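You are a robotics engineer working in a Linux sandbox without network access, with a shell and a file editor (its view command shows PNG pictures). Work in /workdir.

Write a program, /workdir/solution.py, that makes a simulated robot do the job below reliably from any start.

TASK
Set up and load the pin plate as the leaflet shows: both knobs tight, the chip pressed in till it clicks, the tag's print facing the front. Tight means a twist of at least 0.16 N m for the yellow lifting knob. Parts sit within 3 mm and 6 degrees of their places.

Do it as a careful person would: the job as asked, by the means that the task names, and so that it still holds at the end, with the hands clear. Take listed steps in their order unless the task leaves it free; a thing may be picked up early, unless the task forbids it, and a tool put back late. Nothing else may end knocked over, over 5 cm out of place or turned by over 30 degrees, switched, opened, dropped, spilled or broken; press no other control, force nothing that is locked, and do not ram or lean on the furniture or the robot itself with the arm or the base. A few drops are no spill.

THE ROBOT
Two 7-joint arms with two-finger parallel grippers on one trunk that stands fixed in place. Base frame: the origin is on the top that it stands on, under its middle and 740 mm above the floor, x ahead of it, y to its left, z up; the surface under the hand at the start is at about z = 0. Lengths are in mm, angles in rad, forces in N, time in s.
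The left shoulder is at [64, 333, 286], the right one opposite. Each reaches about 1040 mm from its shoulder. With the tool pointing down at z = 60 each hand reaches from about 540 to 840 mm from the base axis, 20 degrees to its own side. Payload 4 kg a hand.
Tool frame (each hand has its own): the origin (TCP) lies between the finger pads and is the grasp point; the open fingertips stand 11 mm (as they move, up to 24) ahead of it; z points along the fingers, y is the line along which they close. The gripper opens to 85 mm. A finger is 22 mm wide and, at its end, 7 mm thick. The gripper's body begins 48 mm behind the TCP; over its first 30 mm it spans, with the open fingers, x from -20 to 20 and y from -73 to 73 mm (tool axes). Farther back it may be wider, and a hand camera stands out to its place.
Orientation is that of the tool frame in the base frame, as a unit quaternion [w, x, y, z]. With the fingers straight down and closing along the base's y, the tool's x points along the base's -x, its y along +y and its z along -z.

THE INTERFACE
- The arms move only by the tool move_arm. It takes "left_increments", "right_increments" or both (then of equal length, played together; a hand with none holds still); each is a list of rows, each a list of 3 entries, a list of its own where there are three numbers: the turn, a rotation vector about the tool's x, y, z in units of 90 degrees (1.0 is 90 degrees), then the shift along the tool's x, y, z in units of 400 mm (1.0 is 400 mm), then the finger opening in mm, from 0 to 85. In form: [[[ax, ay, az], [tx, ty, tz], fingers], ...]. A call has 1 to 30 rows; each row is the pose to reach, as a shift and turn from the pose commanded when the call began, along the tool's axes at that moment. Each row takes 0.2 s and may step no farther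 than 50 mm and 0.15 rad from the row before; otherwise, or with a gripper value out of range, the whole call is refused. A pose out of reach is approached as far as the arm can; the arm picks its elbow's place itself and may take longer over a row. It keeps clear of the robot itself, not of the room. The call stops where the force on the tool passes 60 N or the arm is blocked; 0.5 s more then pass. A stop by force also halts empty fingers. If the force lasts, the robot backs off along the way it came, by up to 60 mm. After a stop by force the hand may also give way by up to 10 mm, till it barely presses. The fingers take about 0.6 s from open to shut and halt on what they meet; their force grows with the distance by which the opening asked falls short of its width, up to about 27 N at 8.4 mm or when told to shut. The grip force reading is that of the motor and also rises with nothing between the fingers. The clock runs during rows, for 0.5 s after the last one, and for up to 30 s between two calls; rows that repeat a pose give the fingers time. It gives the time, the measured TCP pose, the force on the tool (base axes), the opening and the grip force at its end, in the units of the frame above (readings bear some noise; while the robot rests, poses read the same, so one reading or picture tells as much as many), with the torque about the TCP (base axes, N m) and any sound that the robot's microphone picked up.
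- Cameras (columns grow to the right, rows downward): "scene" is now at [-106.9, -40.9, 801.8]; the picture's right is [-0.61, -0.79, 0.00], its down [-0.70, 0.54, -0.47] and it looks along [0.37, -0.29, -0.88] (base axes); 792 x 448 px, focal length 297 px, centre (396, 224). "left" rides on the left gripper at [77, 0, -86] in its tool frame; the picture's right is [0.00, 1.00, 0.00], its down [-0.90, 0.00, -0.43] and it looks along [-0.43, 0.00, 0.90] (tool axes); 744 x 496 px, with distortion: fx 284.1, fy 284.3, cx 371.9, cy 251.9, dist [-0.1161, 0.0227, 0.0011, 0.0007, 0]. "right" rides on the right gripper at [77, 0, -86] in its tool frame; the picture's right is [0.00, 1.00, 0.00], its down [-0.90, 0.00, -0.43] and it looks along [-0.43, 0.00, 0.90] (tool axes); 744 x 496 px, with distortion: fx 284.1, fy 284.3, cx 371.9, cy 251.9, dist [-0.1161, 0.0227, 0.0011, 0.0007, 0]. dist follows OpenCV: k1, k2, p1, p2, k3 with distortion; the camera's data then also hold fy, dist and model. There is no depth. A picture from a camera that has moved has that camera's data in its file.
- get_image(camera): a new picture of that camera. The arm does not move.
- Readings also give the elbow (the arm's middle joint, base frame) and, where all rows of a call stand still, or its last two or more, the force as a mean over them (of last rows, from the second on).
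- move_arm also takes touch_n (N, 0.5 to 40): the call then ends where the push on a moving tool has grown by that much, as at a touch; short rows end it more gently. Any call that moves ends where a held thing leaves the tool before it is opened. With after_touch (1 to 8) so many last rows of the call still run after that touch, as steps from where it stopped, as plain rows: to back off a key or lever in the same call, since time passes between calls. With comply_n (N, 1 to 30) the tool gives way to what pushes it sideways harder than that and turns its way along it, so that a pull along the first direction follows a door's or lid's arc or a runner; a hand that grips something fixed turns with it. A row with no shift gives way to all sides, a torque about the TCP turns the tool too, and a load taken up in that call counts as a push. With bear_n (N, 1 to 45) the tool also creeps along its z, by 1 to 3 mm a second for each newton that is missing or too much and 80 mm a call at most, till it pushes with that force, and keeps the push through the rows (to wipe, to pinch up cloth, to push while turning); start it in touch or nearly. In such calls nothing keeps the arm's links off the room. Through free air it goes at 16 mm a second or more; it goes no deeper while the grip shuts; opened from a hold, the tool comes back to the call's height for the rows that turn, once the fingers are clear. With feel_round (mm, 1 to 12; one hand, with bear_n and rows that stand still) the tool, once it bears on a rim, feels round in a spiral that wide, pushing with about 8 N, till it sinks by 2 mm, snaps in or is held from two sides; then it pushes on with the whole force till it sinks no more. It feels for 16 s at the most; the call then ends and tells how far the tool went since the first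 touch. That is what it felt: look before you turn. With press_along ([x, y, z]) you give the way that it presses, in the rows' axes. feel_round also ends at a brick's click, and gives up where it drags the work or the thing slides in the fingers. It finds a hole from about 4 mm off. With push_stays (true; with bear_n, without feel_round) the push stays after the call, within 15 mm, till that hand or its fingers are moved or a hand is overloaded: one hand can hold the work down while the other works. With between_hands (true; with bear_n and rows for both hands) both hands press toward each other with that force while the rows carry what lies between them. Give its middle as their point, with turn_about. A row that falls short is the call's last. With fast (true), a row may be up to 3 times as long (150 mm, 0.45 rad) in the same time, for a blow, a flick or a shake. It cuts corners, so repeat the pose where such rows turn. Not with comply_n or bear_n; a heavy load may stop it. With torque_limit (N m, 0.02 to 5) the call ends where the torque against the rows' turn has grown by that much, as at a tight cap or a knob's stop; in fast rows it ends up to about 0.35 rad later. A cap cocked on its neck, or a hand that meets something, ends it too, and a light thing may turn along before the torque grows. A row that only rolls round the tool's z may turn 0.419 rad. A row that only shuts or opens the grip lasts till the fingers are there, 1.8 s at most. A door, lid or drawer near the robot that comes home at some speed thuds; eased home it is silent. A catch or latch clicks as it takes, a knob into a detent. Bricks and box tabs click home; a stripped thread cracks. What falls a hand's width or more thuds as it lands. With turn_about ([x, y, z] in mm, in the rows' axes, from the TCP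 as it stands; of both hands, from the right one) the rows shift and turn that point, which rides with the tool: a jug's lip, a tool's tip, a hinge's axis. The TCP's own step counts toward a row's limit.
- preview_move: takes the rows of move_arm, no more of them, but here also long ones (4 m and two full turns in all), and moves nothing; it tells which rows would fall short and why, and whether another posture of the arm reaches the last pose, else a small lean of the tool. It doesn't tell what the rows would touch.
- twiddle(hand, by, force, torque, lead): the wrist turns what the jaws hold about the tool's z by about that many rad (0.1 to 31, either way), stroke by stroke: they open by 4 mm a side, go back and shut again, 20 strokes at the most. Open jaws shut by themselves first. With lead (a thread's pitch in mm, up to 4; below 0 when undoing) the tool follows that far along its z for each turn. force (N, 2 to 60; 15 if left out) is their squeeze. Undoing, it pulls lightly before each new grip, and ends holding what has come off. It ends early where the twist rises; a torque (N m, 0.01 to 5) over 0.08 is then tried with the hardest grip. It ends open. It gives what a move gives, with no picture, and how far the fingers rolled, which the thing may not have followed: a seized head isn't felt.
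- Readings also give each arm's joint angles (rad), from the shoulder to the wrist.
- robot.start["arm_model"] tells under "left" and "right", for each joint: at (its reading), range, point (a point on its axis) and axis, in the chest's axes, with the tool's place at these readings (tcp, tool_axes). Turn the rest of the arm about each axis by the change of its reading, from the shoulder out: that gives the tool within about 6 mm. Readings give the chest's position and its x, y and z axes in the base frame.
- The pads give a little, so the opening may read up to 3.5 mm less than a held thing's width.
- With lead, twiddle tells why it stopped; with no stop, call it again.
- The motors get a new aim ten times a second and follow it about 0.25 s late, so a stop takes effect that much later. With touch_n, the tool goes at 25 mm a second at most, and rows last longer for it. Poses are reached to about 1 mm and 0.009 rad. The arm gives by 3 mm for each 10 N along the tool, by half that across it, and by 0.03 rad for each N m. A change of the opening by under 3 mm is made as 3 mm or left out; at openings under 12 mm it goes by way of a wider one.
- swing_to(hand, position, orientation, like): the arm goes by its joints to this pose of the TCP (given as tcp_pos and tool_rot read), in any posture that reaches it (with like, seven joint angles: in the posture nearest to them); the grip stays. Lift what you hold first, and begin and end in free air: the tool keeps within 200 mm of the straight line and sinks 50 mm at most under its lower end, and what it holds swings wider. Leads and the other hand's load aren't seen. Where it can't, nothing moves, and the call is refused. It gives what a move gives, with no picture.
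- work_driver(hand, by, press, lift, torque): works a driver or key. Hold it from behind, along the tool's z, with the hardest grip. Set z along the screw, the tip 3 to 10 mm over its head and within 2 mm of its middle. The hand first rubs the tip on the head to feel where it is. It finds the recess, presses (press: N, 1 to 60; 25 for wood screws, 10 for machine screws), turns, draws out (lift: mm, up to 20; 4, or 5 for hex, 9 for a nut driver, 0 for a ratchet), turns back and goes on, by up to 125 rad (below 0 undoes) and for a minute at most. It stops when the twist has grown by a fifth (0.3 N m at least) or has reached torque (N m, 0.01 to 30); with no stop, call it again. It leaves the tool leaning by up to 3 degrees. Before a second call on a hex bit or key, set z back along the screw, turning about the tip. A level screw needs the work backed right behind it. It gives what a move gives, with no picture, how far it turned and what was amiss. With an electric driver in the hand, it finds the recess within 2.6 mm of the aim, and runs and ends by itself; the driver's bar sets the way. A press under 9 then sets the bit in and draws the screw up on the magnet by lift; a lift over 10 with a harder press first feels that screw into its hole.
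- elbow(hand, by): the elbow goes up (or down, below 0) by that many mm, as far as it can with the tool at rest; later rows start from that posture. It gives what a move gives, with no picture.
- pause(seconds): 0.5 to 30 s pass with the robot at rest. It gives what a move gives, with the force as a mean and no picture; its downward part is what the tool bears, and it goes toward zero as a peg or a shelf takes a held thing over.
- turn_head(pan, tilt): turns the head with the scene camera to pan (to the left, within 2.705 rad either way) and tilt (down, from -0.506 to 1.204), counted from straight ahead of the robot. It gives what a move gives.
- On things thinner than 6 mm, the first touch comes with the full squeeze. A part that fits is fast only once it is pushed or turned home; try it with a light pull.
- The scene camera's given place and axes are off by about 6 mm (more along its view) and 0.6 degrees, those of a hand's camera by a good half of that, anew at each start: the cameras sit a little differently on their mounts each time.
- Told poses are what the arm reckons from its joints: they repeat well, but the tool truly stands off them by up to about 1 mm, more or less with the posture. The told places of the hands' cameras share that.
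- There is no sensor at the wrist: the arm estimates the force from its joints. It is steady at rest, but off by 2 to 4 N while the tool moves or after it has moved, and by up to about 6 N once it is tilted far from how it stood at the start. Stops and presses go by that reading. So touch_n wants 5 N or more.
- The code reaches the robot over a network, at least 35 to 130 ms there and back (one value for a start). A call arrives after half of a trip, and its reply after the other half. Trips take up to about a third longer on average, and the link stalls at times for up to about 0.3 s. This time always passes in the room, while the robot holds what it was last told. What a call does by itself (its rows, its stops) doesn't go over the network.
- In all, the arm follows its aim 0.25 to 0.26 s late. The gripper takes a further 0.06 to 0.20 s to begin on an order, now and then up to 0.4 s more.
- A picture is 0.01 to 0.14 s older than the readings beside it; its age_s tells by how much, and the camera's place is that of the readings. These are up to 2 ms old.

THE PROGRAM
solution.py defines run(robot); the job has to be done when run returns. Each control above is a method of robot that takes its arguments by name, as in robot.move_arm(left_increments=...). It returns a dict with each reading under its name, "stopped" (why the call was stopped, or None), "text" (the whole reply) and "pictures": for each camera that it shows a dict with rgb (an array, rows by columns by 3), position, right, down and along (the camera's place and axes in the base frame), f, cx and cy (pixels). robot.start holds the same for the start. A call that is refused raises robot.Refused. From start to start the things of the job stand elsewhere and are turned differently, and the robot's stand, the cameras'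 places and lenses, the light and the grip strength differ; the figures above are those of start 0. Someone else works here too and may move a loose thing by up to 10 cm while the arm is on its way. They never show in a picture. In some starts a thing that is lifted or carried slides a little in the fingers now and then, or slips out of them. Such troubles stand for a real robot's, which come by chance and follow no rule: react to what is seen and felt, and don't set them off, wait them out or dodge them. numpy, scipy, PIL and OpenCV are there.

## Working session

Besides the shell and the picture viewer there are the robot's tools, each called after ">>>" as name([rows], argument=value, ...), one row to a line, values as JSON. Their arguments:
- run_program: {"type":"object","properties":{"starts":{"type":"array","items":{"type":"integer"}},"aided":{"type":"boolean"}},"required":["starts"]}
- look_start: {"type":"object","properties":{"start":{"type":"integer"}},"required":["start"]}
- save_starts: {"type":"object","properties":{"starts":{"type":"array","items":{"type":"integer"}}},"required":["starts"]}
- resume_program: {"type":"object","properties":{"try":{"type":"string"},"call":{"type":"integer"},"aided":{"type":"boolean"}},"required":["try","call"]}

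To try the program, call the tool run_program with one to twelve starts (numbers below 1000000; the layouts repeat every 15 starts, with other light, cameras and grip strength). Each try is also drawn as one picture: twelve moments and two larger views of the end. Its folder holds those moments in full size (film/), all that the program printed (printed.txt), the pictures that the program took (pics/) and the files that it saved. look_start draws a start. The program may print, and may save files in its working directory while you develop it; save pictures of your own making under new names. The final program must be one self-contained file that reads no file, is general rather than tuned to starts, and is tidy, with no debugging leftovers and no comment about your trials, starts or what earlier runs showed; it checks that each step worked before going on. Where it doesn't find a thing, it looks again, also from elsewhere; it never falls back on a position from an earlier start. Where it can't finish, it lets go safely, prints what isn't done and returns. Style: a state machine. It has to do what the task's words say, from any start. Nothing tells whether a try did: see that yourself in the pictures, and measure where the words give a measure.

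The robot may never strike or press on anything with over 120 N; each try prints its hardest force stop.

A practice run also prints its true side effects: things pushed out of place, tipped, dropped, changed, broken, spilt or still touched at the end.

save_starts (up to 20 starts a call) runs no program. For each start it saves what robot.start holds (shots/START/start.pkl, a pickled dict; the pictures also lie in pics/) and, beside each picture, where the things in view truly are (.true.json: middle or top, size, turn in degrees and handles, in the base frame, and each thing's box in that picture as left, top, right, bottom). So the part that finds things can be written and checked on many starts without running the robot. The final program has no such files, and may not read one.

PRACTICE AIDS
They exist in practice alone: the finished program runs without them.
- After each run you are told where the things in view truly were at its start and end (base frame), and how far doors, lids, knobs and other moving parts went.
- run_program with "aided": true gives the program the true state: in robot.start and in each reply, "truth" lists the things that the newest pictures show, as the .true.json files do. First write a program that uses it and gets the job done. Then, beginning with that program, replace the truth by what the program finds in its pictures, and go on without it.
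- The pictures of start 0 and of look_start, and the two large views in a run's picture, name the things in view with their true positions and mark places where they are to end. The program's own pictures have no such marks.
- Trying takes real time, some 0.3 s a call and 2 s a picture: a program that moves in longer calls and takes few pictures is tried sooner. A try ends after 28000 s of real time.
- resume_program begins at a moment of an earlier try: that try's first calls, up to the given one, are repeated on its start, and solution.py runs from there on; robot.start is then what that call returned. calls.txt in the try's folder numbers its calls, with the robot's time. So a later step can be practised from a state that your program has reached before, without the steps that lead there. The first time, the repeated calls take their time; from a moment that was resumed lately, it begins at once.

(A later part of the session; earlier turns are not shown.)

>>> run_program(starts=[15,30,45,60,18,33,48,63,16,23], aided=true)

```text
start 15: the program ran to its end; ended at 472 s after 241 calls; force stops 0; side effects: none; picture: runs/046_start15/film.png
truly, at the start (base frame, mm): nest pin middle [286.0, -668.0, 25.0], turned 90.0 degrees; nest pin middle [286.0, -632.0, 25.0], turned 90.0 degrees; nest pin middle [250.0, -668.0, 25.0], turned 90.0 degrees; nest pin middle [286.0, -148.0, 25.0], turned 90.0 degrees; nest pin middle [286.0, -112.0, 25.0], turned 90.0 degrees; nest pin middle [250.0, -148.0, 25.0], turned 90.0 degrees; nest pin middle [250.0, -632.0, 25.0], turned 90.0 degrees; nest pin middle [214.0, -668.0, 25.0], turned 90.0 degrees; nest pin middle [214.0, -632.0, 25.0], turned 90.0 degrees; nest pin middle [250.0, -112.0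, 25.0], turned 90.0 degrees; nest pin middle [214.0, -148.0, 25.0], turned 90.0 degrees; nest pin middle [214.0, -112.0, 25.0], turned 90.0 degrees; brass billet middle [343.0, -739.0, 30.0], turned 109.0 degrees; aluminium billet middle [286.0, 40.0, 30.0], turned -28.0 degrees; aluminium billet middle [-38.0, -703.0, 30.0], turned 36.0 degrees; brass billet middle [344.0, -316.0, 30.0], turned 36.0 degrees
truly, at the end (base frame, mm): nest pin middle [286.0, -668.0, 25.0], turned 90.0 degrees; nest pin middle [286.0, -632.0, 25.0], turned 90.0 degrees; nest pin middle [250.0, -668.0, 25.0], turned 90.0 degrees; nest pin middle [286.0, -148.0, 25.0], turned 90.0 degrees; nest pin middle [286.0, -112.0, 25.0], turned 90.0 degrees; nest pin middle [250.0, -148.0, 25.0], turned 90.0 degrees; nest pin middle [250.0, -632.0, 25.0], turned 90.0 degrees; nest pin middle [214.0, -668.0, 25.0], turned 90.0 degrees; nest pin middle [214.0, -632.0, 25.0], turned 90.0 degrees; nest pin middle [250.0, -112.0, 25.0], turned 90.0 degrees; nest pin middle [214.0, -148.0, 25.0], turned 90.0 degrees; nest pin middle [214.0, -112.0, 25.0], turned 90.0 degrees; brass billet middle [343.0, -739.0, 30.0], turned 109.0 degrees; aluminium billet middle [286.0, 40.0, 30.0], turned -28.0 degrees; aluminium billet middle [-38.0, -703.0, 30.0], turned 36.0 degrees; brass billet middle [344.0, -316.0, 30.0], turned 36.0 degrees
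drops 2 setbacks 2 done 10000000000000000000

start 30: the program ran to its end; ended at 734 s after 371 calls; force stops 0; side effects: none; picture: runs/046_start30/film.png
truly, at the start (base frame, mm): nest pin middle [286.0, -668.0, 25.0], turned 90.0 degrees; nest pin middle [286.0, -632.0, 25.0], turned 90.0 degrees; nest pin middle [250.0, -668.0, 25.0], turned 90.0 degrees; nest pin middle [286.0, -148.0, 25.0], turned 90.0 degrees; nest pin middle [286.0, -112.0, 25.0], turned 90.0 degrees; nest pin middle [250.0, -148.0, 25.0], turned 90.0 degrees; nest pin middle [250.0, -632.0, 25.0], turned 90.0 degrees; nest pin middle [214.0, -668.0, 25.0], turned 90.0 degrees; nest pin middle [214.0, -632.0, 25.0], turned 90.0 degrees; nest pin middle [250.0, -112.0, 25.0], turned 90.0 degrees; nest pin middle [214.0, -148.0, 25.0], turned 90.0 degrees; nest pin middle [214.0, -112.0, 25.0], turned 90.0 degrees; brass billet middle [343.0, -739.0, 30.0], turned 109.0 degrees; aluminium billet middle [286.0, 40.0, 30.0], turned -28.0 degrees; aluminium billet middle [-38.0, -703.0, 30.0], turned 36.0 degrees; brass billet middle [344.0, -316.0, 30.0], turned 36.0 degrees
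truly, at the end (base frame, mm): nest pin middle [286.0, -668.0, 25.0], turned 90.0 degrees; nest pin middle [286.0, -632.0, 25.0], turned 90.0 degrees; nest pin middle [250.0, -668.0, 25.0], turned 90.0 degrees; nest pin middle [286.0, -148.0, 25.0], turned 90.0 degrees; nest pin middle [286.0, -112.0, 25.0], turned 90.0 degrees; nest pin middle [250.0, -148.0, 25.0], turned 90.0 degrees; nest pin middle [250.0, -632.0, 25.0], turned 90.0 degrees; nest pin middle [214.0, -668.0, 25.0], turned 90.0 degrees; nest pin middle [214.0, -632.0, 25.0], turned 90.0 degrees; nest pin middle [250.0, -112.0, 25.0], turned 90.0 degrees; nest pin middle [214.0, -148.0, 25.0], turned 90.0 degrees; nest pin middle [214.0, -112.0, 25.0], turned 90.0 degrees; brass billet middle [343.0, -739.0, 30.0], turned 109.0 degrees; aluminium billet middle [286.0, 40.0, 30.0], turned -28.0 degrees; aluminium billet middle [-38.0, -703.0, 30.0], turned 36.0 degrees; brass billet middle [344.0, -316.0, 30.0], turned 36.0 degrees
drops 3 setbacks 4 done 10000000000000000000

start 45: the program ran to its end; ended at 997 s after 528 calls; force stops 0; side effects: none; picture: runs/046_start45/film.png
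truly, at the start (base frame, mm): nest pin middle [286.0, -668.0, 25.0], turned 90.0 degrees; nest pin middle [286.0, -632.0, 25.0], turned 90.0 degrees; nest pin middle [250.0, -668.0, 25.0], turned 90.0 degrees; nest pin middle [286.0, -148.0, 25.0], turned 90.0 degrees; nest pin middle [286.0, -112.0, 25.0], turned 90.0 degrees; nest pin middle [250.0, -148.0, 25.0], turned 90.0 degrees; nest pin middle [250.0, -632.0, 25.0], turned 90.0 degrees; nest pin middle [214.0, -668.0, 25.0], turned 90.0 degrees; nest pin middle [214.0, -632.0, 25.0], turned 90.0 degrees; nest pin middle [250.0, -112.0, 25.0], turned 90.0 degrees; nest pin middle [214.0, -148.0, 25.0], turned 90.0 degrees; nest pin middle [214.0, -112.0, 25.0], turned 90.0 degrees; brass billet middle [343.0, -739.0, 30.0], turned 109.0 degrees; aluminium billet middle [286.0, 40.0, 30.0], turned -28.0 degrees; aluminium billet middle [-38.0, -703.0, 30.0], turned 36.0 degrees; brass billet middle [344.0, -316.0, 30.0], turned 36.0 degrees
truly, at the end (base frame, mm): nest pin middle [286.0, -668.0, 25.0], turned 90.0 degrees; nest pin middle [286.0, -632.0, 25.0], turned 90.0 degrees; nest pin middle [250.0, -668.0, 25.0], turned 90.0 degrees; nest pin middle [286.0, -148.0, 25.0], turned 90.0 degrees; nest pin middle [286.0, -112.0, 25.0], turned 90.0 degrees; nest pin middle [250.0, -148.0, 25.0], turned 90.0 degrees; nest pin middle [250.0, -632.0, 25.0], turned 90.0 degrees; nest pin middle [214.0, -668.0, 25.0], turned 90.0 degrees; nest pin middle [214.0, -632.0, 25.0], turned 90.0 degrees; nest pin middle [250.0, -112.0, 25.0], turned 90.0 degrees; nest pin middle [214.0, -148.0, 25.0], turned 90.0 degrees; nest pin middle [214.0, -112.0, 25.0], turned 90.0 degrees; brass billet middle [343.0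, -739.0, 30.0], turned 109.0 degrees; aluminium billet middle [286.0, 40.0, 30.0], turned -28.0 degrees; aluminium billet middle [-38.0, -703.0, 30.0], turned 36.0 degrees; brass billet middle [344.0, -316.0, 30.0], turned 36.0 degrees
drops 3 setbacks 4 done 10000000000000000000

start 60: the program ran to its end; ended at 1026 s after 526 calls; force stops 0; side effects: none; picture: runs/046_start60/film.png
truly, at the start (base frame, mm): nest pin middle [286.0, -668.0, 25.0], turned 90.0 degrees; nest pin middle [286.0, -632.0, 25.0], turned 90.0 degrees; nest pin middle [250.0, -668.0, 25.0], turned 90.0 degrees; nest pin middle [286.0, -148.0, 25.0], turned 90.0 degrees; nest pin middle [286.0, -112.0, 25.0], turned 90.0 degrees; nest pin middle [250.0, -148.0, 25.0], turned 90.0 degrees; nest pin middle [250.0, -632.0, 25.0], turned 90.0 degrees; nest pin middle [214.0, -668.0, 25.0], turned 90.0 degrees; nest pin middle [214.0, -632.0, 25.0], turned 90.0 degrees; nest pin middle [250.0, -112.0, 25.0], turned 90.0 degrees; nest pin middle [214.0, -148.0, 25.0], turned 90.0 degrees; nest pin middle [214.0, -112.0, 25.0], turned 90.0 degrees; brass billet middle [343.0, -739.0, 30.0], turned 109.0 degrees; aluminium billet middle [286.0, 40.0, 30.0], turned -28.0 degrees; aluminium billet middle [-38.0, -703.0, 30.0], turned 36.0 degrees; brass billet middle [344.0, -316.0, 30.0], turned 36.0 degrees
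truly, at the end (base frame, mm): nest pin middle [286.0, -668.0, 25.0], turned 90.0 degrees; nest pin middle [286.0, -632.0, 25.0], turned 90.0 degrees; nest pin middle [250.0, -668.0, 25.0], turned 90.0 degrees; nest pin middle [286.0, -148.0, 25.0], turned 90.0 degrees; nest pin middle [286.0, -112.0, 25.0], turned 90.0 degrees; nest pin middle [250.0, -148.0, 25.0], turned 90.0 degrees; nest pin middle [250.0, -632.0, 25.0], turned 90.0 degrees; nest pin middle [214.0, -668.0, 25.0], turned 90.0 degrees; nest pin middle [214.0, -632.0, 25.0], turned 90.0 degrees; nest pin middle [250.0, -112.0, 25.0], turned 90.0 degrees; nest pin middle [214.0, -148.0, 25.0], turned 90.0 degrees; nest pin middle [214.0, -112.0, 25.0], turned 90.0 degrees; brass billet middle [343.0, -739.0, 30.0], turned 109.0 degrees; aluminium billet middle [286.0, 40.0, 30.0], turned -28.0 degrees; aluminium billet middle [-38.0, -703.0, 30.0], turned 36.0 degrees; brass billet middle [344.0, -316.0, 30.0], turned 36.0 degrees
drops 3 setbacks 4 done 10000000000000000000

start 18: the program ran to its end; ended at 620 s after 265 calls; force stops 0; side effects: none; picture: runs/046_start18/film.png
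truly, at the start (base frame, mm): nest pin middle [286.0, -668.0, 25.0], turned 90.0 degrees; nest pin middle [286.0, -632.0, 25.0], turned 90.0 degrees; nest pin middle [250.0, -668.0, 25.0], turned 90.0 degrees; nest pin middle [286.0, -148.0, 25.0], turned 90.0 degrees; nest pin middle [286.0, -112.0, 25.0], turned 90.0 degrees; nest pin middle [250.0, -148.0, 25.0], turned 90.0 degrees; nest pin middle [250.0, -632.0, 25.0], turned 90.0 degrees; nest pin middle [214.0, -668.0, 25.0], turned 90.0 degrees; nest pin middle [214.0, -632.0, 25.0], turned 90.0 degrees; nest pin middle [250.0, -112.0, 25.0], turned 90.0 degrees; nest pin middle [214.0, -148.0, 25.0], turned 90.0 degrees; nest pin middle [214.0, -112.0, 25.0], turned 90.0 degrees; brass billet middle [4.0, -665.0, 30.0], turned -39.0 degrees; aluminium billet middle [251.0, 5.0, 30.0], turned 170.0 degrees; aluminium billet middle [142.0, -773.0, 30.0], turned 99.0 degrees; brass billet middle [76.0, -226.0, 30.0], turned -35.0 degrees
truly, at the end (base frame, mm): nest pin middle [286.0, -668.0, 25.0], turned 90.0 degrees; nest pin middle [286.0, -632.0, 25.0], turned 90.0 degrees; nest pin middle [250.0, -668.0, 25.0], turned 90.0 degrees; nest pin middle [286.0, -148.0, 25.0], turned 90.0 degrees; nest pin middle [286.0, -112.0, 25.0], turned 90.0 degrees; nest pin middle [250.0, -148.0, 25.0], turned 90.0 degrees; nest pin middle [250.0, -632.0, 25.0], turned 90.0 degrees; nest pin middle [214.0, -668.0, 25.0], turned 90.0 degrees; nest pin middle [214.0, -632.0, 25.0], turned 90.0 degrees; nest pin middle [250.0, -112.0, 25.0], turned 90.0 degrees; nest pin middle [214.0, -148.0, 25.0], turned 90.0 degrees; nest pin middle [214.0, -112.0, 25.0], turned 90.0 degrees; brass billet middle [4.0, -665.0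, 30.0], turned -39.0 degrees; aluminium billet middle [251.0, 5.0, 30.0], turned 170.0 degrees; aluminium billet middle [142.0, -773.0, 30.0], turned 99.0 degrees; brass billet middle [76.0, -226.0, 30.0], turned -35.0 degrees
drops 3 setbacks 3 done 10000000000000000000

start 33: the program ran to its end; ended at 563 s after 246 calls; force stops 0; side effects: none; picture: runs/046_start33/film.png
truly, at the start (base frame, mm): nest pin middle [286.0, -668.0, 25.0], turned 90.0 degrees; nest pin middle [286.0, -632.0, 25.0], turned 90.0 degrees; nest pin middle [250.0, -668.0, 25.0], turned 90.0 degrees; nest pin middle [286.0, -148.0, 25.0], turned 90.0 degrees; nest pin middle [286.0, -112.0, 25.0], turned 90.0 degrees; nest pin middle [250.0, -148.0, 25.0], turned 90.0 degrees; nest pin middle [250.0, -632.0, 25.0], turned 90.0 degrees; nest pin middle [214.0, -668.0, 25.0], turned 90.0 degrees; nest pin middle [214.0, -632.0, 25.0], turned 90.0 degrees; nest pin middle [250.0, -112.0, 25.0], turned 90.0 degrees; nest pin middle [214.0, -148.0, 25.0], turned 90.0 degrees; nest pin middle [214.0, -112.0, 25.0], turned 90.0 degrees; brass billet middle [4.0, -665.0, 30.0], turned -39.0 degrees; aluminium billet middle [251.0, 5.0, 30.0], turned 170.0 degrees; aluminium billet middle [142.0, -773.0, 30.0], turned 99.0 degrees; brass billet middle [76.0, -226.0, 30.0], turned -35.0 degrees
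truly, at the end (base frame, mm): nest pin middle [286.0, -668.0, 25.0], turned 90.0 degrees; nest pin middle [286.0, -632.0, 25.0], turned 90.0 degrees; nest pin middle [250.0, -668.0, 25.0], turned 90.0 degrees; nest pin middle [286.0, -148.0, 25.0], turned 90.0 degrees; nest pin middle [286.0, -112.0, 25.0], turned 90.0 degrees; nest pin middle [250.0, -148.0, 25.0], turned 90.0 degrees; nest pin middle [250.0, -632.0, 25.0], turned 90.0 degrees; nest pin middle [214.0, -668.0, 25.0], turned 90.0 degrees; nest pin middle [214.0, -632.0, 25.0], turned 90.0 degrees; nest pin middle [250.0, -112.0, 25.0], turned 90.0 degrees; nest pin middle [214.0, -148.0, 25.0], turned 90.0 degrees; nest pin middle [214.0, -112.0, 25.0], turned 90.0 degrees; brass billet middle [4.0, -665.0, 30.0], turned -39.0 degrees; aluminium billet middle [251.0, 5.0, 30.0], turned 170.0 degrees; aluminium billet middle [142.0, -773.0, 30.0], turned 99.0 degrees; brass billet middle [76.0, -226.0, 30.0], turned -35.0 degrees
drops 3 setbacks 3 done 10000000000000000000

start 48: the program ran to its end; ended at 146 s after 75 calls; force stops 0; side effects: none; picture: runs/046_start48/film.png
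truly, at the start (base frame, mm): nest pin middle [286.0, -668.0, 25.0], turned 90.0 degrees; nest pin middle [286.0, -632.0, 25.0], turned 90.0 degrees; nest pin middle [250.0, -668.0, 25.0], turned 90.0 degrees; nest pin middle [286.0, -148.0, 25.0], turned 90.0 degrees; nest pin middle [286.0, -112.0, 25.0], turned 90.0 degrees; nest pin middle [250.0, -148.0, 25.0], turned 90.0 degrees; nest pin middle [250.0, -632.0, 25.0], turned 90.0 degrees; nest pin middle [214.0, -668.0, 25.0], turned 90.0 degrees; nest pin middle [214.0, -632.0, 25.0], turned 90.0 degrees; nest pin middle [250.0, -112.0, 25.0], turned 90.0 degrees; nest pin middle [214.0, -148.0, 25.0], turned 90.0 degrees; nest pin middle [214.0, -112.0, 25.0], turned 90.0 degrees; brass billet middle [4.0, -665.0, 30.0], turned -39.0 degrees; aluminium billet middle [251.0, 5.0, 30.0], turned 170.0 degrees; aluminium billet middle [142.0, -773.0, 30.0], turned 99.0 degrees; brass billet middle [76.0, -226.0, 30.0], turned -35.0 degrees
truly, at the end (base frame, mm): nest pin middle [286.0, -668.0, 25.0], turned 90.0 degrees; nest pin middle [286.0, -632.0, 25.0], turned 90.0 degrees; nest pin middle [250.0, -668.0, 25.0], turned 90.0 degrees; nest pin middle [286.0, -148.0, 25.0], turned 90.0 degrees; nest pin middle [286.0, -112.0, 25.0], turned 90.0 degrees; nest pin middle [250.0, -148.0, 25.0], turned 90.0 degrees; nest pin middle [250.0, -632.0, 25.0], turned 90.0 degrees; nest pin middle [214.0, -668.0, 25.0], turned 90.0 degrees; nest pin middle [214.0, -632.0, 25.0], turned 90.0 degrees; nest pin middle [250.0, -112.0, 25.0], turned 90.0 degrees; nest pin middle [214.0, -148.0, 25.0], turned 90.0 degrees; nest pin middle [214.0, -112.0, 25.0], turned 90.0 degrees; brass billet middle [4.0, -665.0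, 30.0], turned -39.0 degrees; aluminium billet middle [251.0, 5.0, 30.0], turned 170.0 degrees; aluminium billet middle [142.0, -773.0, 30.0], turned 99.0 degrees; brass billet middle [76.0, -226.0, 30.0], turned -35.0 degrees
drops 0 setbacks 0 done 10000000000000000000

start 63: the program ran to its end; ended at 411 s after 187 calls; force stops 0; side effects: none; picture: runs/046_start63/film.png
truly, at the start (base frame, mm): nest pin middle [286.0, -668.0, 25.0], turned 90.0 degrees; nest pin middle [286.0, -632.0, 25.0], turned 90.0 degrees; nest pin middle [250.0, -668.0, 25.0], turned 90.0 degrees; nest pin middle [286.0, -148.0, 25.0], turned 90.0 degrees; nest pin middle [286.0, -112.0, 25.0], turned 90.0 degrees; nest pin middle [250.0, -148.0, 25.0], turned 90.0 degrees; nest pin middle [250.0, -632.0, 25.0], turned 90.0 degrees; nest pin middle [214.0, -668.0, 25.0], turned 90.0 degrees; nest pin middle [214.0, -632.0, 25.0], turned 90.0 degrees; nest pin middle [250.0, -112.0, 25.0], turned 90.0 degrees; nest pin middle [214.0, -148.0, 25.0], turned 90.0 degrees; nest pin middle [214.0, -112.0, 25.0], turned 90.0 degrees; brass billet middle [4.0, -665.0, 30.0], turned -39.0 degrees; aluminium billet middle [251.0, 5.0, 30.0], turned 170.0 degrees; aluminium billet middle [143.0, -773.0, 30.0], turned 99.0 degrees; brass billet middle [76.0, -226.0, 30.0], turned -35.0 degrees
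truly, at the end (base frame, mm): nest pin middle [286.0, -668.0, 25.0], turned 90.0 degrees; nest pin middle [286.0, -632.0, 25.0], turned 90.0 degrees; nest pin middle [250.0, -668.0, 25.0], turned 90.0 degrees; nest pin middle [286.0, -148.0, 25.0], turned 90.0 degrees; nest pin middle [286.0, -112.0, 25.0], turned 90.0 degrees; nest pin middle [250.0, -148.0, 25.0], turned 90.0 degrees; nest pin middle [250.0, -632.0, 25.0], turned 90.0 degrees; nest pin middle [214.0, -668.0, 25.0], turned 90.0 degrees; nest pin middle [214.0, -632.0, 25.0], turned 90.0 degrees; nest pin middle [250.0, -112.0, 25.0], turned 90.0 degrees; nest pin middle [214.0, -148.0, 25.0], turned 90.0 degrees; nest pin middle [214.0, -112.0, 25.0], turned 90.0 degrees; brass billet middle [4.0, -665.0, 30.0], turned -39.0 degrees; aluminium billet middle [251.0, 5.0, 30.0], turned 170.0 degrees; aluminium billet middle [143.0, -773.0, 30.0], turned 99.0 degrees; brass billet middle [76.0, -226.0, 30.0], turned -35.0 degrees
drops 2 setbacks 2 done 10000000000000000000

start 16: the program ran to its end; ended at 881 s after 440 calls; force stops 0; side effects: none; picture: runs/046_start16/film.png
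truly, at the start (base frame, mm): nest pin middle [286.0, -718.0, 25.0], turned 90.0 degrees; nest pin middle [286.0, -682.0, 25.0], turned 90.0 degrees; nest pin middle [250.0, -718.0, 25.0], turned 90.0 degrees; nest pin middle [286.0, -198.0, 25.0], turned 90.0 degrees; nest pin middle [286.0, -162.0, 25.0], turned 90.0 degrees; nest pin middle [250.0, -198.0, 25.0], turned 90.0 degrees; nest pin middle [250.0, -682.0, 25.0], turned 90.0 degrees; nest pin middle [214.0, -718.0, 25.0], turned 90.0 degrees; nest pin middle [214.0, -682.0, 25.0], turned 90.0 degrees; nest pin middle [250.0, -162.0, 25.0], turned 90.0 degrees; nest pin middle [214.0, -198.0, 25.0], turned 90.0 degrees; nest pin middle [214.0, -162.0, 25.0], turned 90.0 degrees; brass billet middle [196.0, -832.0, 30.0], turned 118.0 degrees; aluminium billet middle [357.0, -253.0, 30.0], turned -47.0 degrees; aluminium billet middle [1.0, -846.0, 30.0], turned -70.0 degrees; brass billet middle [44.0, -413.0, 30.0], turned 44.0 degrees
truly, at the end (base frame, mm): nest pin middle [286.0, -718.0, 25.0], turned 90.0 degrees; nest pin middle [286.0, -682.0, 25.0], turned 90.0 degrees; nest pin middle [250.0, -718.0, 25.0], turned 90.0 degrees; nest pin middle [286.0, -198.0, 25.0], turned 90.0 degrees; nest pin middle [286.0, -162.0, 25.0], turned 90.0 degrees; nest pin middle [250.0, -198.0, 25.0], turned 90.0 degrees; nest pin middle [250.0, -682.0, 25.0], turned 90.0 degrees; nest pin middle [214.0, -718.0, 25.0], turned 90.0 degrees; nest pin middle [214.0, -682.0, 25.0], turned 90.0 degrees; nest pin middle [250.0, -162.0, 25.0], turned 90.0 degrees; nest pin middle [214.0, -198.0, 25.0], turned 90.0 degrees; nest pin middle [214.0, -162.0, 25.0], turned 90.0 degrees; brass billet middle [196.0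, -832.0, 30.0], turned 118.0 degrees; aluminium billet middle [357.0, -253.0, 30.0], turned -47.0 degrees; aluminium billet middle [1.0, -846.0, 30.0], turned -70.0 degrees; brass billet middle [44.0, -413.0, 30.0], turned 44.0 degrees
drops 3 setbacks 4 done 10000000000000000000

start 23: the program ran to its end; ended at 143 s after 74 calls; force stops 0; side effects: none; picture: runs/046_start23/film.png
truly, at the start (base frame, mm): nest pin middle [286.0, -768.0, 25.0], turned 90.0 degrees; nest pin middle [286.0, -732.0, 25.0], turned 90.0 degrees; nest pin middle [250.0, -768.0, 25.0], turned 90.0 degrees; nest pin middle [286.0, -248.0, 25.0], turned 90.0 degrees; nest pin middle [286.0, -212.0, 25.0], turned 90.0 degrees; nest pin middle [250.0, -248.0, 25.0], turned 90.0 degrees; nest pin middle [250.0, -732.0, 25.0], turned 90.0 degrees; nest pin middle [214.0, -768.0, 25.0], turned 90.0 degrees; nest pin middle [214.0, -732.0, 25.0], turned 90.0 degrees; nest pin middle [250.0, -212.0, 25.0], turned 90.0 degrees; nest pin middle [214.0, -248.0, 25.0], turned 90.0 degrees; nest pin middle [214.0, -212.0, 25.0], turned 90.0 degrees; brass billet middle [175.0, -835.0, 30.0], turned -33.0 degrees; aluminium billet middle [152.0, -130.0, 30.0], turned -4.0 degrees; aluminium billet middle [113.0, -692.0, 30.0], turned 136.0 degrees; brass billet middle [53.0, -424.0, 30.0], turned -47.0 degrees
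truly, at the end (base frame, mm): nest pin middle [286.0, -768.0, 25.0], turned 90.0 degrees; nest pin middle [286.0, -732.0, 25.0], turned 90.0 degrees; nest pin middle [250.0, -768.0, 25.0], turned 90.0 degrees; nest pin middle [286.0, -248.0, 25.0], turned 90.0 degrees; nest pin middle [286.0, -212.0, 25.0], turned 90.0 degrees; nest pin middle [250.0, -248.0, 25.0], turned 90.0 degrees; nest pin middle [250.0, -732.0, 25.0], turned 90.0 degrees; nest pin middle [214.0, -768.0, 25.0], turned 90.0 degrees; nest pin middle [214.0, -732.0, 25.0], turned 90.0 degrees; nest pin middle [250.0, -212.0, 25.0], turned 90.0 degrees; nest pin middle [214.0, -248.0, 25.0], turned 90.0 degrees; nest pin middle [214.0, -212.0, 25.0], turned 90.0 degrees; brass billet middle [175.0, -835.0, 30.0], turned -33.0 degrees; aluminium billet middle [152.0, -130.0, 30.0], turned -4.0 degrees; aluminium billet middle [113.0, -692.0, 30.0], turned 136.0 degrees; brass billet middle [53.0, -424.0, 30.0], turned -47.0 degrees
drops 0 setbacks 0 done 10000000000000000000
```

```bash
cd /workdir && ls src dev | head -120 && wc -l src/*.py && cat dev/build.sh
```

```text
dev:
ba.pkl
base.py
build.sh
cal.pkl
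cal100.pkl
cam.py
drift.pkl
e1.py
e2.py
e3.py
e4.py
e5.py
elb.py
elb2.py
elb3.py
ev.sh
fake.py
inj.py
inj2.py
inj3.py
kin0.py
lg.sh
lib.py
mont.py
plib.py
pverify.py
res100.py
rlib.py
sh.py
slib.py
slide.py
sol_026.py
sol_033.py
sol_036.py
sol_039.py
sol_044.py
src_bak27
src_bak30
src_bak34
src_bak36
src_bak39
src_bak44
swings.pkl
t1.py
t10.py
t11.py
t12.py
t13.py
t2.py
t20.py
t21.py
t22.py
t23.py
t24.py
t25.py
t26.py
t27.py
t28.py
t29.py
t3.py
t30.py
t31.py
t32.py
t33.py
t34.py
t35.py
t4.py
t40.py
t41.py
t42.py
t43.py
t44.py
t45.py
t46.py
t47.py
t48.py
t49.py
t5.py
t50.py
t51.py
t52.py
t53.py
t54.py
t55.py
t56.py
t57.py
t58.py
t59.py
t6.py
t60.py
t61.py
t62.py
t63.py
t64.py
t65.py
t7.py
t70.py
t71.py
t72.py
t73.py
t74.py
t75.py
t8.py
t80.py
t81.py
t82.py
t83.py
t84.py
t85.py
t86.py
t87.py
t88.py
t9.py
t90.py
t91.py
t92.py
t93.py
t94.py
t95.py
    78 src/00_head.py
   232 src/05_job.py
   159 src/10_arm.py
   135 src/20_plan.py
    55 src/25_grasp.py
   171 src/30_hand.py
    95 src/40_view.py
   101 src/42_plate.py
   254 src/44_parts.py
    65 src/46_bench.py
   371 src/50_cell.py
   419 src/60_job.py
  2135 total
#!/bin/sh
# usage: dev/build.sh [extra files...]  -> solution.py
cd /workdir && cat src/*.py "$@" > solution.py && python3 -m py_compile solution.py && rm -rf __pycache__ && wc -l solution.py
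```

```bash
cd /workdir && ls runs | tail -30; for d in runs/046_*; do echo == $d; grep -E "^(FETCH|PRINT|DROP|PRESS)" $d/log.txt 2>/dev/null | cut -c1-160 | tail -12; done | head -150
```

```text
043_start38
043_start41
043_start45
043_start47
043_start52
043_start56
043_start59
044_start130
044_start131
044_start132
044_start133
044_start134
044_start135
044_start136
044_start137
044_start138
044_start139
044_start140
044_start141
045_start135
046_start15
046_start16
046_start18
046_start23
046_start30
046_start33
046_start45
046_start48
046_start60
046_start63
== runs/046_start15
PRINT Not done: the pin at (32, 27) on the plate.
PRINT Not done: the pin at (23, -52) on the plate.
PRINT Not done: the pin at (75, 52) on the plate.
PRINT Not done: the pin at (57, -32) on the plate.
PRINT Not done: the pin at (57, -72) on the plate.
PRINT Not done: the knob at (-0, 130) on the plate.
PRINT Not done: the tag at (-68, -122) on the plate.
PRINT Not done: the knob at (0, -130) on the plate.
PRINT Not done: the brass billet at (-46, 52) on the plate.
PRINT Not done: the aluminium billet at (-46, -52) on the plate.
PRINT Not done: the aluminium billet at (46, 52) on the plate.
PRINT Not done: the brass billet at (46, -52) on the plate.
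== runs/046_start16
PRINT Not done: the pin at (-17, -52) on the plate.
PRINT Not done: the pin at (75, 52) on the plate.
PRINT Not done: the pin at (23, -52) on the plate.
PRINT Not done: the pin at (57, -32) on the plate.
PRINT Not done: the pin at (57, -72) on the plate.
PRINT Not done: the knob at (-0, 130) on the plate.
PRINT Not done: the tag at (-68, -122) on the plate.
PRINT Not done: the knob at (0, -130) on the plate.
PRINT Not done: the brass billet at (-46, 52) on the plate.
PRINT Not done: the aluminium billet at (-46, -52) on the plate.
PRINT Not done: the aluminium billet at (46, 52) on the plate.
PRINT Not done: the brass billet at (46, -52) on the plate.
== runs/046_start18
PRINT Not done: the pin at (32, 27) on the plate.
PRINT Not done: the pin at (23, -52) on the plate.
PRINT Not done: the pin at (75, 52) on the plate.
PRINT Not done: the pin at (57, -32) on the plate.
PRINT Not done: the pin at (57, -72) on the plate.
PRINT Not done: the knob at (0, 130) on the plate.
PRINT Not done: the tag at (-68, -122) on the plate.
PRINT Not done: the knob at (-0, -130) on the plate.
PRINT Not done: the brass billet at (-46, 52) on the plate.
PRINT Not done: the aluminium billet at (-46, -52) on the plate.
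PRINT Not done: the aluminium billet at (46, 52) on the plate.
PRINT Not done: the brass billet at (46, -52) on the plate.
== runs/046_start23
PRINT Not done: the pin at (-17, -52) on the plate.
PRINT Not done: the pin at (-60, -77) on the plate.
PRINT Not done: the pin at (23, -52) on the plate.
PRINT Not done: the pin at (57, -32) on the plate.
PRINT Not done: the pin at (57, -72) on the plate.
PRINT Not done: the knob at (0, 130) on the plate.
PRINT Not done: the tag at (-68, -122) on the plate.
PRINT Not done: the knob at (-0, -130) on the plate.
PRINT Not done: the brass billet at (-46, 52) on the plate.
PRINT Not done: the aluminium billet at (46, 52) on the plate.
PRINT Not done: the aluminium billet at (-46, -52) on the plate.
PRINT Not done: the brass billet at (46, -52) on the plate.
== runs/046_start30
PRINT Not done: the pin at (32, 27) on the plate.
PRINT Not done: the pin at (23, -52) on the plate.
PRINT Not done: the pin at (75, 52) on the plate.
PRINT Not done: the pin at (57, -32) on the plate.
PRINT Not done: the pin at (57, -72) on the plate.
PRINT Not done: the knob at (-0, 130) on the plate.
PRINT Not done: the tag at (-68, -122) on the plate.
PRINT Not done: the knob at (0, -130) on the plate.
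PRINT Not done: the brass billet at (-46, 52) on the plate.
PRINT Not done: the aluminium billet at (-46, -52) on the plate.
PRINT Not done: the aluminium billet at (46, 52) on the plate.
PRINT Not done: the brass billet at (46, -52) on the plate.
== runs/046_start33
PRINT Not done: the pin at (32, 27) on the plate.
PRINT Not done: the pin at (23, -52) on the plate.
PRINT Not done: the pin at (75, 52) on the plate.
PRINT Not done: the pin at (57, -32) on the plate.
PRINT Not done: the pin at (57, -72) on the plate.
PRINT Not done: the knob at (0, 130) on the plate.
PRINT Not done: the tag at (-68, -122) on the plate.
PRINT Not done: the knob at (-0, -130) on the plate.
PRINT Not done: the brass billet at (-46, 52) on the plate.
PRINT Not done: the aluminium billet at (-46, -52) on the plate.
PRINT Not done: the aluminium billet at (46, 52) on the plate.
PRINT Not done: the brass billet at (46, -52) on the plate.
== runs/046_start45
PRINT Not done: the pin at (32, 27) on the plate.
PRINT Not done: the pin at (23, -52) on the plate.
PRINT Not done: the pin at (75, 52) on the plate.
PRINT Not done: the pin at (57, -32) on the plate.
PRINT Not done: the pin at (57, -72) on the plate.
PRINT Not done: the knob at (-0, 130) on the plate.
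PRINT Not done: the tag at (-68, -122) on the plate.
PRINT Not done: the knob at (0, -130) on the plate.
PRINT Not done: the brass billet at (-46, 52) on the plate.
PRINT Not done: the aluminium billet at (-46, -52) on the plate.
PRINT Not done: the aluminium billet at (46, 52) on the plate.
PRINT Not done: the brass billet at (46, -52) on the plate.
== runs/046_start48
PRINT Not done: the pin at (32, 27) on the plate.
PRINT Not done: the pin at (23, -52) on the plate.
PRINT Not done: the pin at (75, 52) on the plate.
PRINT Not done: the pin at (57, -32) on the plate.
PRINT Not done: the pin at (57, -72) on the plate.
PRINT Not done: the knob at (0, 130) on the plate.
PRINT Not done: the tag at (-68, -122) on the plate.
PRINT Not done: the knob at (-0, -130) on the plate.
PRINT Not done: the brass billet at (-46, 52) on the plate.
PRINT Not done: the aluminium billet at (-46, -52) on the plate.
PRINT Not done: the aluminium billet at (46, 52) on the plate.
PRINT Not done: the brass billet at (46, -52) on the plate.
== runs/046_start60
PRINT Not done: the pin at (32, 27) on the plate.
PRINT Not done: the pin at (23, -52) on the plate.
PRINT Not done: the pin at (75, 52) on the plate.
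PRINT Not done: the pin at (57, -32) on the plate.
PRINT Not done: the pin at (57, -72) on the plate.
PRINT Not done: the knob at (-0, 130) on the plate.
PRINT Not done: the tag at (-68, -122) on the plate.
PRINT Not done: the knob at (0, -130) on the plate.
PRINT Not done: the brass billet at (-46, 52) on the plate.
PRINT Not done: the aluminium billet at (-46, -52) on the plate.
PRINT Not done: the aluminium billet at (46, 52) on the plate.
PRINT Not done: the brass billet at (46, -52) on the plate.
== runs/046_start63
PRINT Not done: the pin at (32, 27) on the plate.
PRINT Not done: the pin at (23, -52) on the plate.
PRINT Not done: the pin at (75, 52) on the plate.
PRINT Not done: the pin at (57, -32) on the plate.
PRINT Not done: the pin at (57, -72) on the plate.
PRINT Not done: the knob at (-0, 130) on the plate.
PRINT Not done: the tag at (-68, -122) on the plate.
PRINT Not done: the knob at (0, -130) on the plate.
PRINT Not done: the brass billet at (-46, 52) on the plate.
PRINT Not done: the aluminium billet at (-46, -52) on the plate.
PRINT Not done: the aluminium billet at (46, 52) on the plate.
PRINT Not done: the brass billet at (46, -52) on the plate.
```

```bash
cd /workdir && cat src/00_head.py src/05_job.py
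```

```text
"""Sets up and loads the pin plate as the leaflet shows.

Order of work: twelve pins; tag, chip and both knobs; four billets.
The state machine is `Job`, at the end of this file:

    survey  -> choose, or leave once all is done
    choose  -> fetch -> lift -> carry -> seat (-> thread) -> release -> choose or survey
    choose  -> press or tighten -> choose
    choose  -> survey after each step of the leaflet, or drag -> survey
    Setback -> recover -> carry, survey or leave

Units are mm, rad, N and s, in the base frame unless a name says otherwise.
"""
import copy
import itertools
from contextlib import contextmanager
from dataclasses import dataclass, field
from functools import cached_property

import cv2
import numpy as np
from scipy.ndimage import gaussian_filter, label, map_coordinates, maximum_filter
from scipy.optimize import least_squares
from scipy.spatial.transform import Rotation

SIDES = ("right", "left")
UP = np.array([0.0, 0.0, 1.0])


class Setback(Exception):
    """A step did not work out; the state machine looks again and retries."""


# ---------------------------------------------------------------- geometry

def vec(*values):
    return np.array(values, float)


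def norm(v):
    return np.linalg.norm(v, axis=-1)


def unit(v):
    return v / np.maximum(norm(v), 1e-9)[..., None]


def turn(rotvec):
    return Rotation.from_rotvec(rotvec).as_matrix()


def turn_of(matrix):
    return Rotation.from_matrix(matrix).as_rotvec()


def about(axis, angle):
    """Rotation matrices about the y (1) or z (2) axis, for an array of angles."""
    angle = np.asarray(angle, float)
    i, j = (axis + 1) % 3, (axis + 2) % 3
    m = np.zeros(angle.shape + (3, 3))
    m[..., axis, axis] = 1
    m[..., i, i] = m[..., j, j] = np.cos(angle)
    m[..., j, i] = np.sin(angle)
    m[..., i, j] = -np.sin(angle)
    return m


def level(angle):
    """The level unit vector with this compass angle."""
    return np.stack([np.cos(angle), np.sin(angle), np.zeros_like(angle)], -1)


def tool_axes(heading, lean):
    """A tool with level jaws. Its camera stands out toward `heading`, and its
    fingers point that way by `lean` from straight down."""
    return about(2, heading) @ about(1, -np.asarray(lean)) @ np.diag([1.0, -1.0, -1.0])


# ------------------------------------------------- the job, from the leaflet

@dataclass(frozen=True)
class Kind:
    """A kind of part. Its profile lists (height, radius) from foot to head; the tag's radius
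    is half its thickness. The fingers take it between the two heights of `body`."""
    name: str
    profile: tuple
    body: tuple

    @property
    def radius(self):
        return max(radius for _, radius in self.profile)

    @property
    def length(self):
        return self.profile[-1][0]


PIN = Kind("pin", ((0, 4.0), (12, 4.0), (12, 6.0), (36, 6.0), (42, 3.0)), (12, 36))
TAG = Kind("tag", ((0, 1.5), (48, 1.5)), (0, 48))
CHIP = Kind("chip", ((0, 12.0), (20, 12.0)), (0, 20))
KNOB = Kind("knob", ((0, 8.0), (8, 8.0), (8, 14.6), (30, 14.6)), (8, 30))
BRASS = Kind("brass billet", ((0, 16.0), (60, 16.0)), (0, 60))
ALUMINIUM = Kind("aluminium billet", ((0, 22.0), (60, 22.0)), (0, 60))
BILLETS = (BRASS, ALUMINIUM)
KINDS = (*BILLETS, KNOB, CHIP, TAG, PIN)

PIN_SHANK = 12.0
TAG_WIDTH = 50.0
# The 3 mm allowed, less the doubt in measuring it.
BILLET_LEEWAY = 2.2

WORK_AREA = vec(-150, -960), vec(430, 200)

# The plate's frame has its origin under the plate's middle and x toward the word FRONT.
PLATE_HALF, PLATE_TOP = vec(95, 160), 20.0
RACK_HALF, RACK_TOP = vec(75, 34), 16.0
RACKS = (vec(30, -260), vec(30, 260))
RACK_HOLES = [rack + vec(x, y) for rack in RACKS for x in (-16, 20, 56) for y in (-18, 18)]
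RACK_SLOT, RACK_SLOT_FLOOR = vec(-30, -260), 3.0
HOLE_RADIUS = 4.2
STUDS, STUD_TOP = (vec(0, -130), vec(0, 130)), 28.0
POCKET, POCKET_FLOOR = vec(66, 128), 12.5
SLOT, SLOT_FLOOR = vec(-68, -122), 7.0
# What is fixed, as blocks (middle, half size, top): the plate and the racks, each with its lugs and bolts, and the studs.
BLOCKS = [((0, 0), *block) for block in ((PLATE_HALF, PLATE_TOP), ((12, 182), 6), ((4, 176), 9))]
BLOCKS += [(rack, *block) for rack in RACKS for block in ((RACK_HALF, RACK_TOP), ((12, 55), 4), ((5, 51), 6))]
BLOCKS += [(stud, (4, 4), STUD_TOP) for stud in STUDS]
NESTS = ((vec(-46, 52), BRASS), (vec(-46, -52), ALUMINIUM), (vec(46, 52), ALUMINIUM), (vec(46, -52), BRASS))


def nest_holes(middle, billet):
    """The three holes whose pins hold this kind of billet."""
    first = np.pi if billet is BRASS else 0.0
    reach = billet.radius + PIN.radius + 0.7
    return [middle + reach * level(first + k * 2 * np.pi / 3)[:2] for k in range(3)]


PLATE_HOLES = np.array([(*hole, PLATE_TOP) for middle, _ in NESTS for kind in BILLETS for hole in nest_holes(middle, kind)])


@dataclass
class Plate:
    """Where the plate is, with the racks that are bolted down beside it."""
    origin: np.ndarray
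    yaw: float

    def at(self, local, z):
        local = np.asarray(local, float)
        flat = local @ about(2, self.yaw)[:2, :2].T
        return self.origin + np.concatenate([flat, np.broadcast_to(z, local.shape[:-1])[..., None]], -1)

    def local(self, point):
        return (np.asarray(point)[..., :2] - self.origin[:2]) @ about(2, self.yaw)[:2, :2]

    def floor(self, point):
        """The height of whatever fixed surface is under a point."""
        local = self.local(point)
        z = np.where((np.abs(local) < PLATE_HALF).all(-1), PLATE_TOP, 0.0)
        for rack in RACKS:
            z = np.where((np.abs(local - rack) < RACK_HALF).all(-1), RACK_TOP, z)
        return z + self.origin[2]

    def hides(self, points, eye):
        """Whether the bench, a rack or the plate is in the way from each point to `eye`."""
        hidden = np.zeros(points.shape[:-1], bool)
        for top in self.origin[2] + vec(0, RACK_TOP, PLATE_TOP):
            below = points[..., 2] < top - 2
            sight = eye - points[below]
            hidden[below] |= self.floor(eye - sight * (eye[2] - top) / sight[:, 2:]) >= top
        return hidden


@dataclass(eq=False)
class Part:
    """A part: the middle of its foot, and its axes. Its z runs from foot to head; a tag's x is out of its print."""
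    kind: Kind
    foot: np.ndarray
    frame: np.ndarray = field(default_factory=lambda: np.eye(3))

    @property
    def axis(self):
        return self.frame[:, 2]

    @property
    def middle(self):
        return self.foot + self.axis * self.kind.length / 2

    @property
    def head(self):
        return self.foot + self.axis * self.kind.length

    @property
    def upright(self):
        return self.axis[2] > 0.9

    @property
    def on_end(self):
        return abs(self.axis[2]) > 0.9

    @property
    def lying(self):
        return abs(self.frame[2, 0]) > 0.7 if self.kind is TAG else not self.on_end

    @property
    def tilt(self):
        """How far it is from standing or lying squarely."""
        return np.arccos(min(np.abs(self.frame[2]).max(), 1))

    @property
    def leaning(self):
        return self.tilt > 0.06

    @property
    def span(self):
        """The heights of its lowest and its highest point."""
        x, y, z = np.abs(self.frame[2])
        across = x * TAG.radius + y * TAG_WIDTH / 2 if self.kind is TAG else np.hypot(x, y) * self.kind.radius
        return self.middle[2] + vec(-1, 1) * (across + z * self.kind.length / 2)

    def put(self, place):
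        self.foot, self.frame = place.foot, place.frame

    def moved(self, shift, spin=np.zeros(3)):
        """The part shifted, and turned about its middle."""
        return centred(self.kind, self.middle + shift, turn(spin) @ self.frame)

    def contains(self, points, margin=0.0):
        x, y, z = np.moveaxis((points - self.foot) @ self.frame, -1, 0)
        radius = np.interp(z, *zip(*self.kind.profile)) + margin
        within = (np.abs(x) < radius) & (np.abs(y) < TAG_WIDTH / 2 + margin) if self.kind is TAG else np.hypot(x, y) < radius
        return within & (z > -margin) & (z < self.kind.length + margin)

    def balls(self):
        """Balls (x, y, z, radius) that cover it."""
        kind = self.kind
        across, radius = ((-20, -10, 0, 10, 20), 7.0) if kind is TAG else ((0,), 1.15 * kind.radius)
        heights = np.linspace(0.55 * radius, kind.length - 0.55 * radius, int(kind.length / radius) + 1)
        return np.array([(*(self.foot + self.frame @ vec(0, y, z)), radius) for y in across for z in heights])

    def block(self, obstacles):
        kind = self.kind
        if kind is TAG:
            obstacles.box(self.middle, (2, TAG_WIDTH / 2, kind.length / 2), self.frame)
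        elif self.on_end and not self.leaning:
            obstacles.post(self.middle, kind.radius, self.middle[2] + kind.length / 2)
        else:
            obstacles.box(self.middle, (kind.radius, kind.radius, kind.length / 2), self.frame)


def centred(kind, middle, frame):
    return Part(kind, middle - frame[:, 2] * kind.length / 2, frame)


@dataclass(eq=False)
class Goal:
    """A place for a part. The fingertips stay above `ground` there. A part that has yet to be
    pressed or screwed home stands `proud` of its place. Step 0 is only a halt on the way.
    The hand aims off the place by `trim`, and may let go up to `drop` above it."""
    step: int
    place: Part
    ground: float
    proud: float = 0.0
    drop: float = 0.0
    trim: np.ndarray = field(default_factory=lambda: np.zeros(3))
    part: Part = None
    done: bool = False

    @property
    def entry(self):
        return self.place.moved((self.proud + self.drop) * UP)

    @property
    def depth(self):
        return self.ground - self.place.span[0]

    @property
    def screwed(self):
        return self.place.kind is KNOB and self.step > 0

    def met_by(self, part):
        """Whether a part that is at this goal sits as it should. Only a billet has room to be off the middle."""
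        astray = part.kind in BILLETS and norm(part.middle - self.place.middle) > BILLET_LEEWAY
        return not astray and not part.leaning and norm(turn_of(part.frame.T @ self.place.frame)) < 0.5

    def allow_for(self, part):
        """Trims the aim after a part has ended up amiss: back toward the middle
        or, if it has caught on a rim, the way that it leans from there."""
        self.trim += (2.5 * part.axis if part.leaning else 0.6 * (self.place.middle - part.middle)) * (1, 1, 0)


def standing(kind, plate, local, z):
    return Part(kind, plate.at(local, z), about(2, plate.yaw))


def leaflet_goals(plate):
    top, pin_foot = plate.origin[2] + PLATE_TOP, PLATE_TOP - PIN_SHANK
    goals = [Goal(1, standing(PIN, plate, hole, pin_foot), top) for nest in NESTS for hole in nest_holes(*nest)]
    goals += [Goal(2, standing(TAG, plate, SLOT, SLOT_FLOOR), top)]
    goals += [Goal(2, standing(CHIP, plate, POCKET, POCKET_FLOOR), top, 6.0)]
    goals += [Goal(2, standing(KNOB, plate, stud, PLATE_TOP), top + 8, STUD_TOP - PLATE_TOP) for stud in STUDS]
    goals += [Goal(3, standing(kind, plate, middle, PLATE_TOP), top - PIN_SHANK + PIN.length) for middle, kind in NESTS]
    return goals


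def rack_places(plate):
    top = plate.origin[2] + RACK_TOP
    places = [Goal(0, standing(PIN, plate, hole, RACK_TOP - PIN_SHANK), top) for hole in RACK_HOLES]
    return places + [Goal(0, standing(TAG, plate, RACK_SLOT, RACK_SLOT_FLOOR), top)]
```

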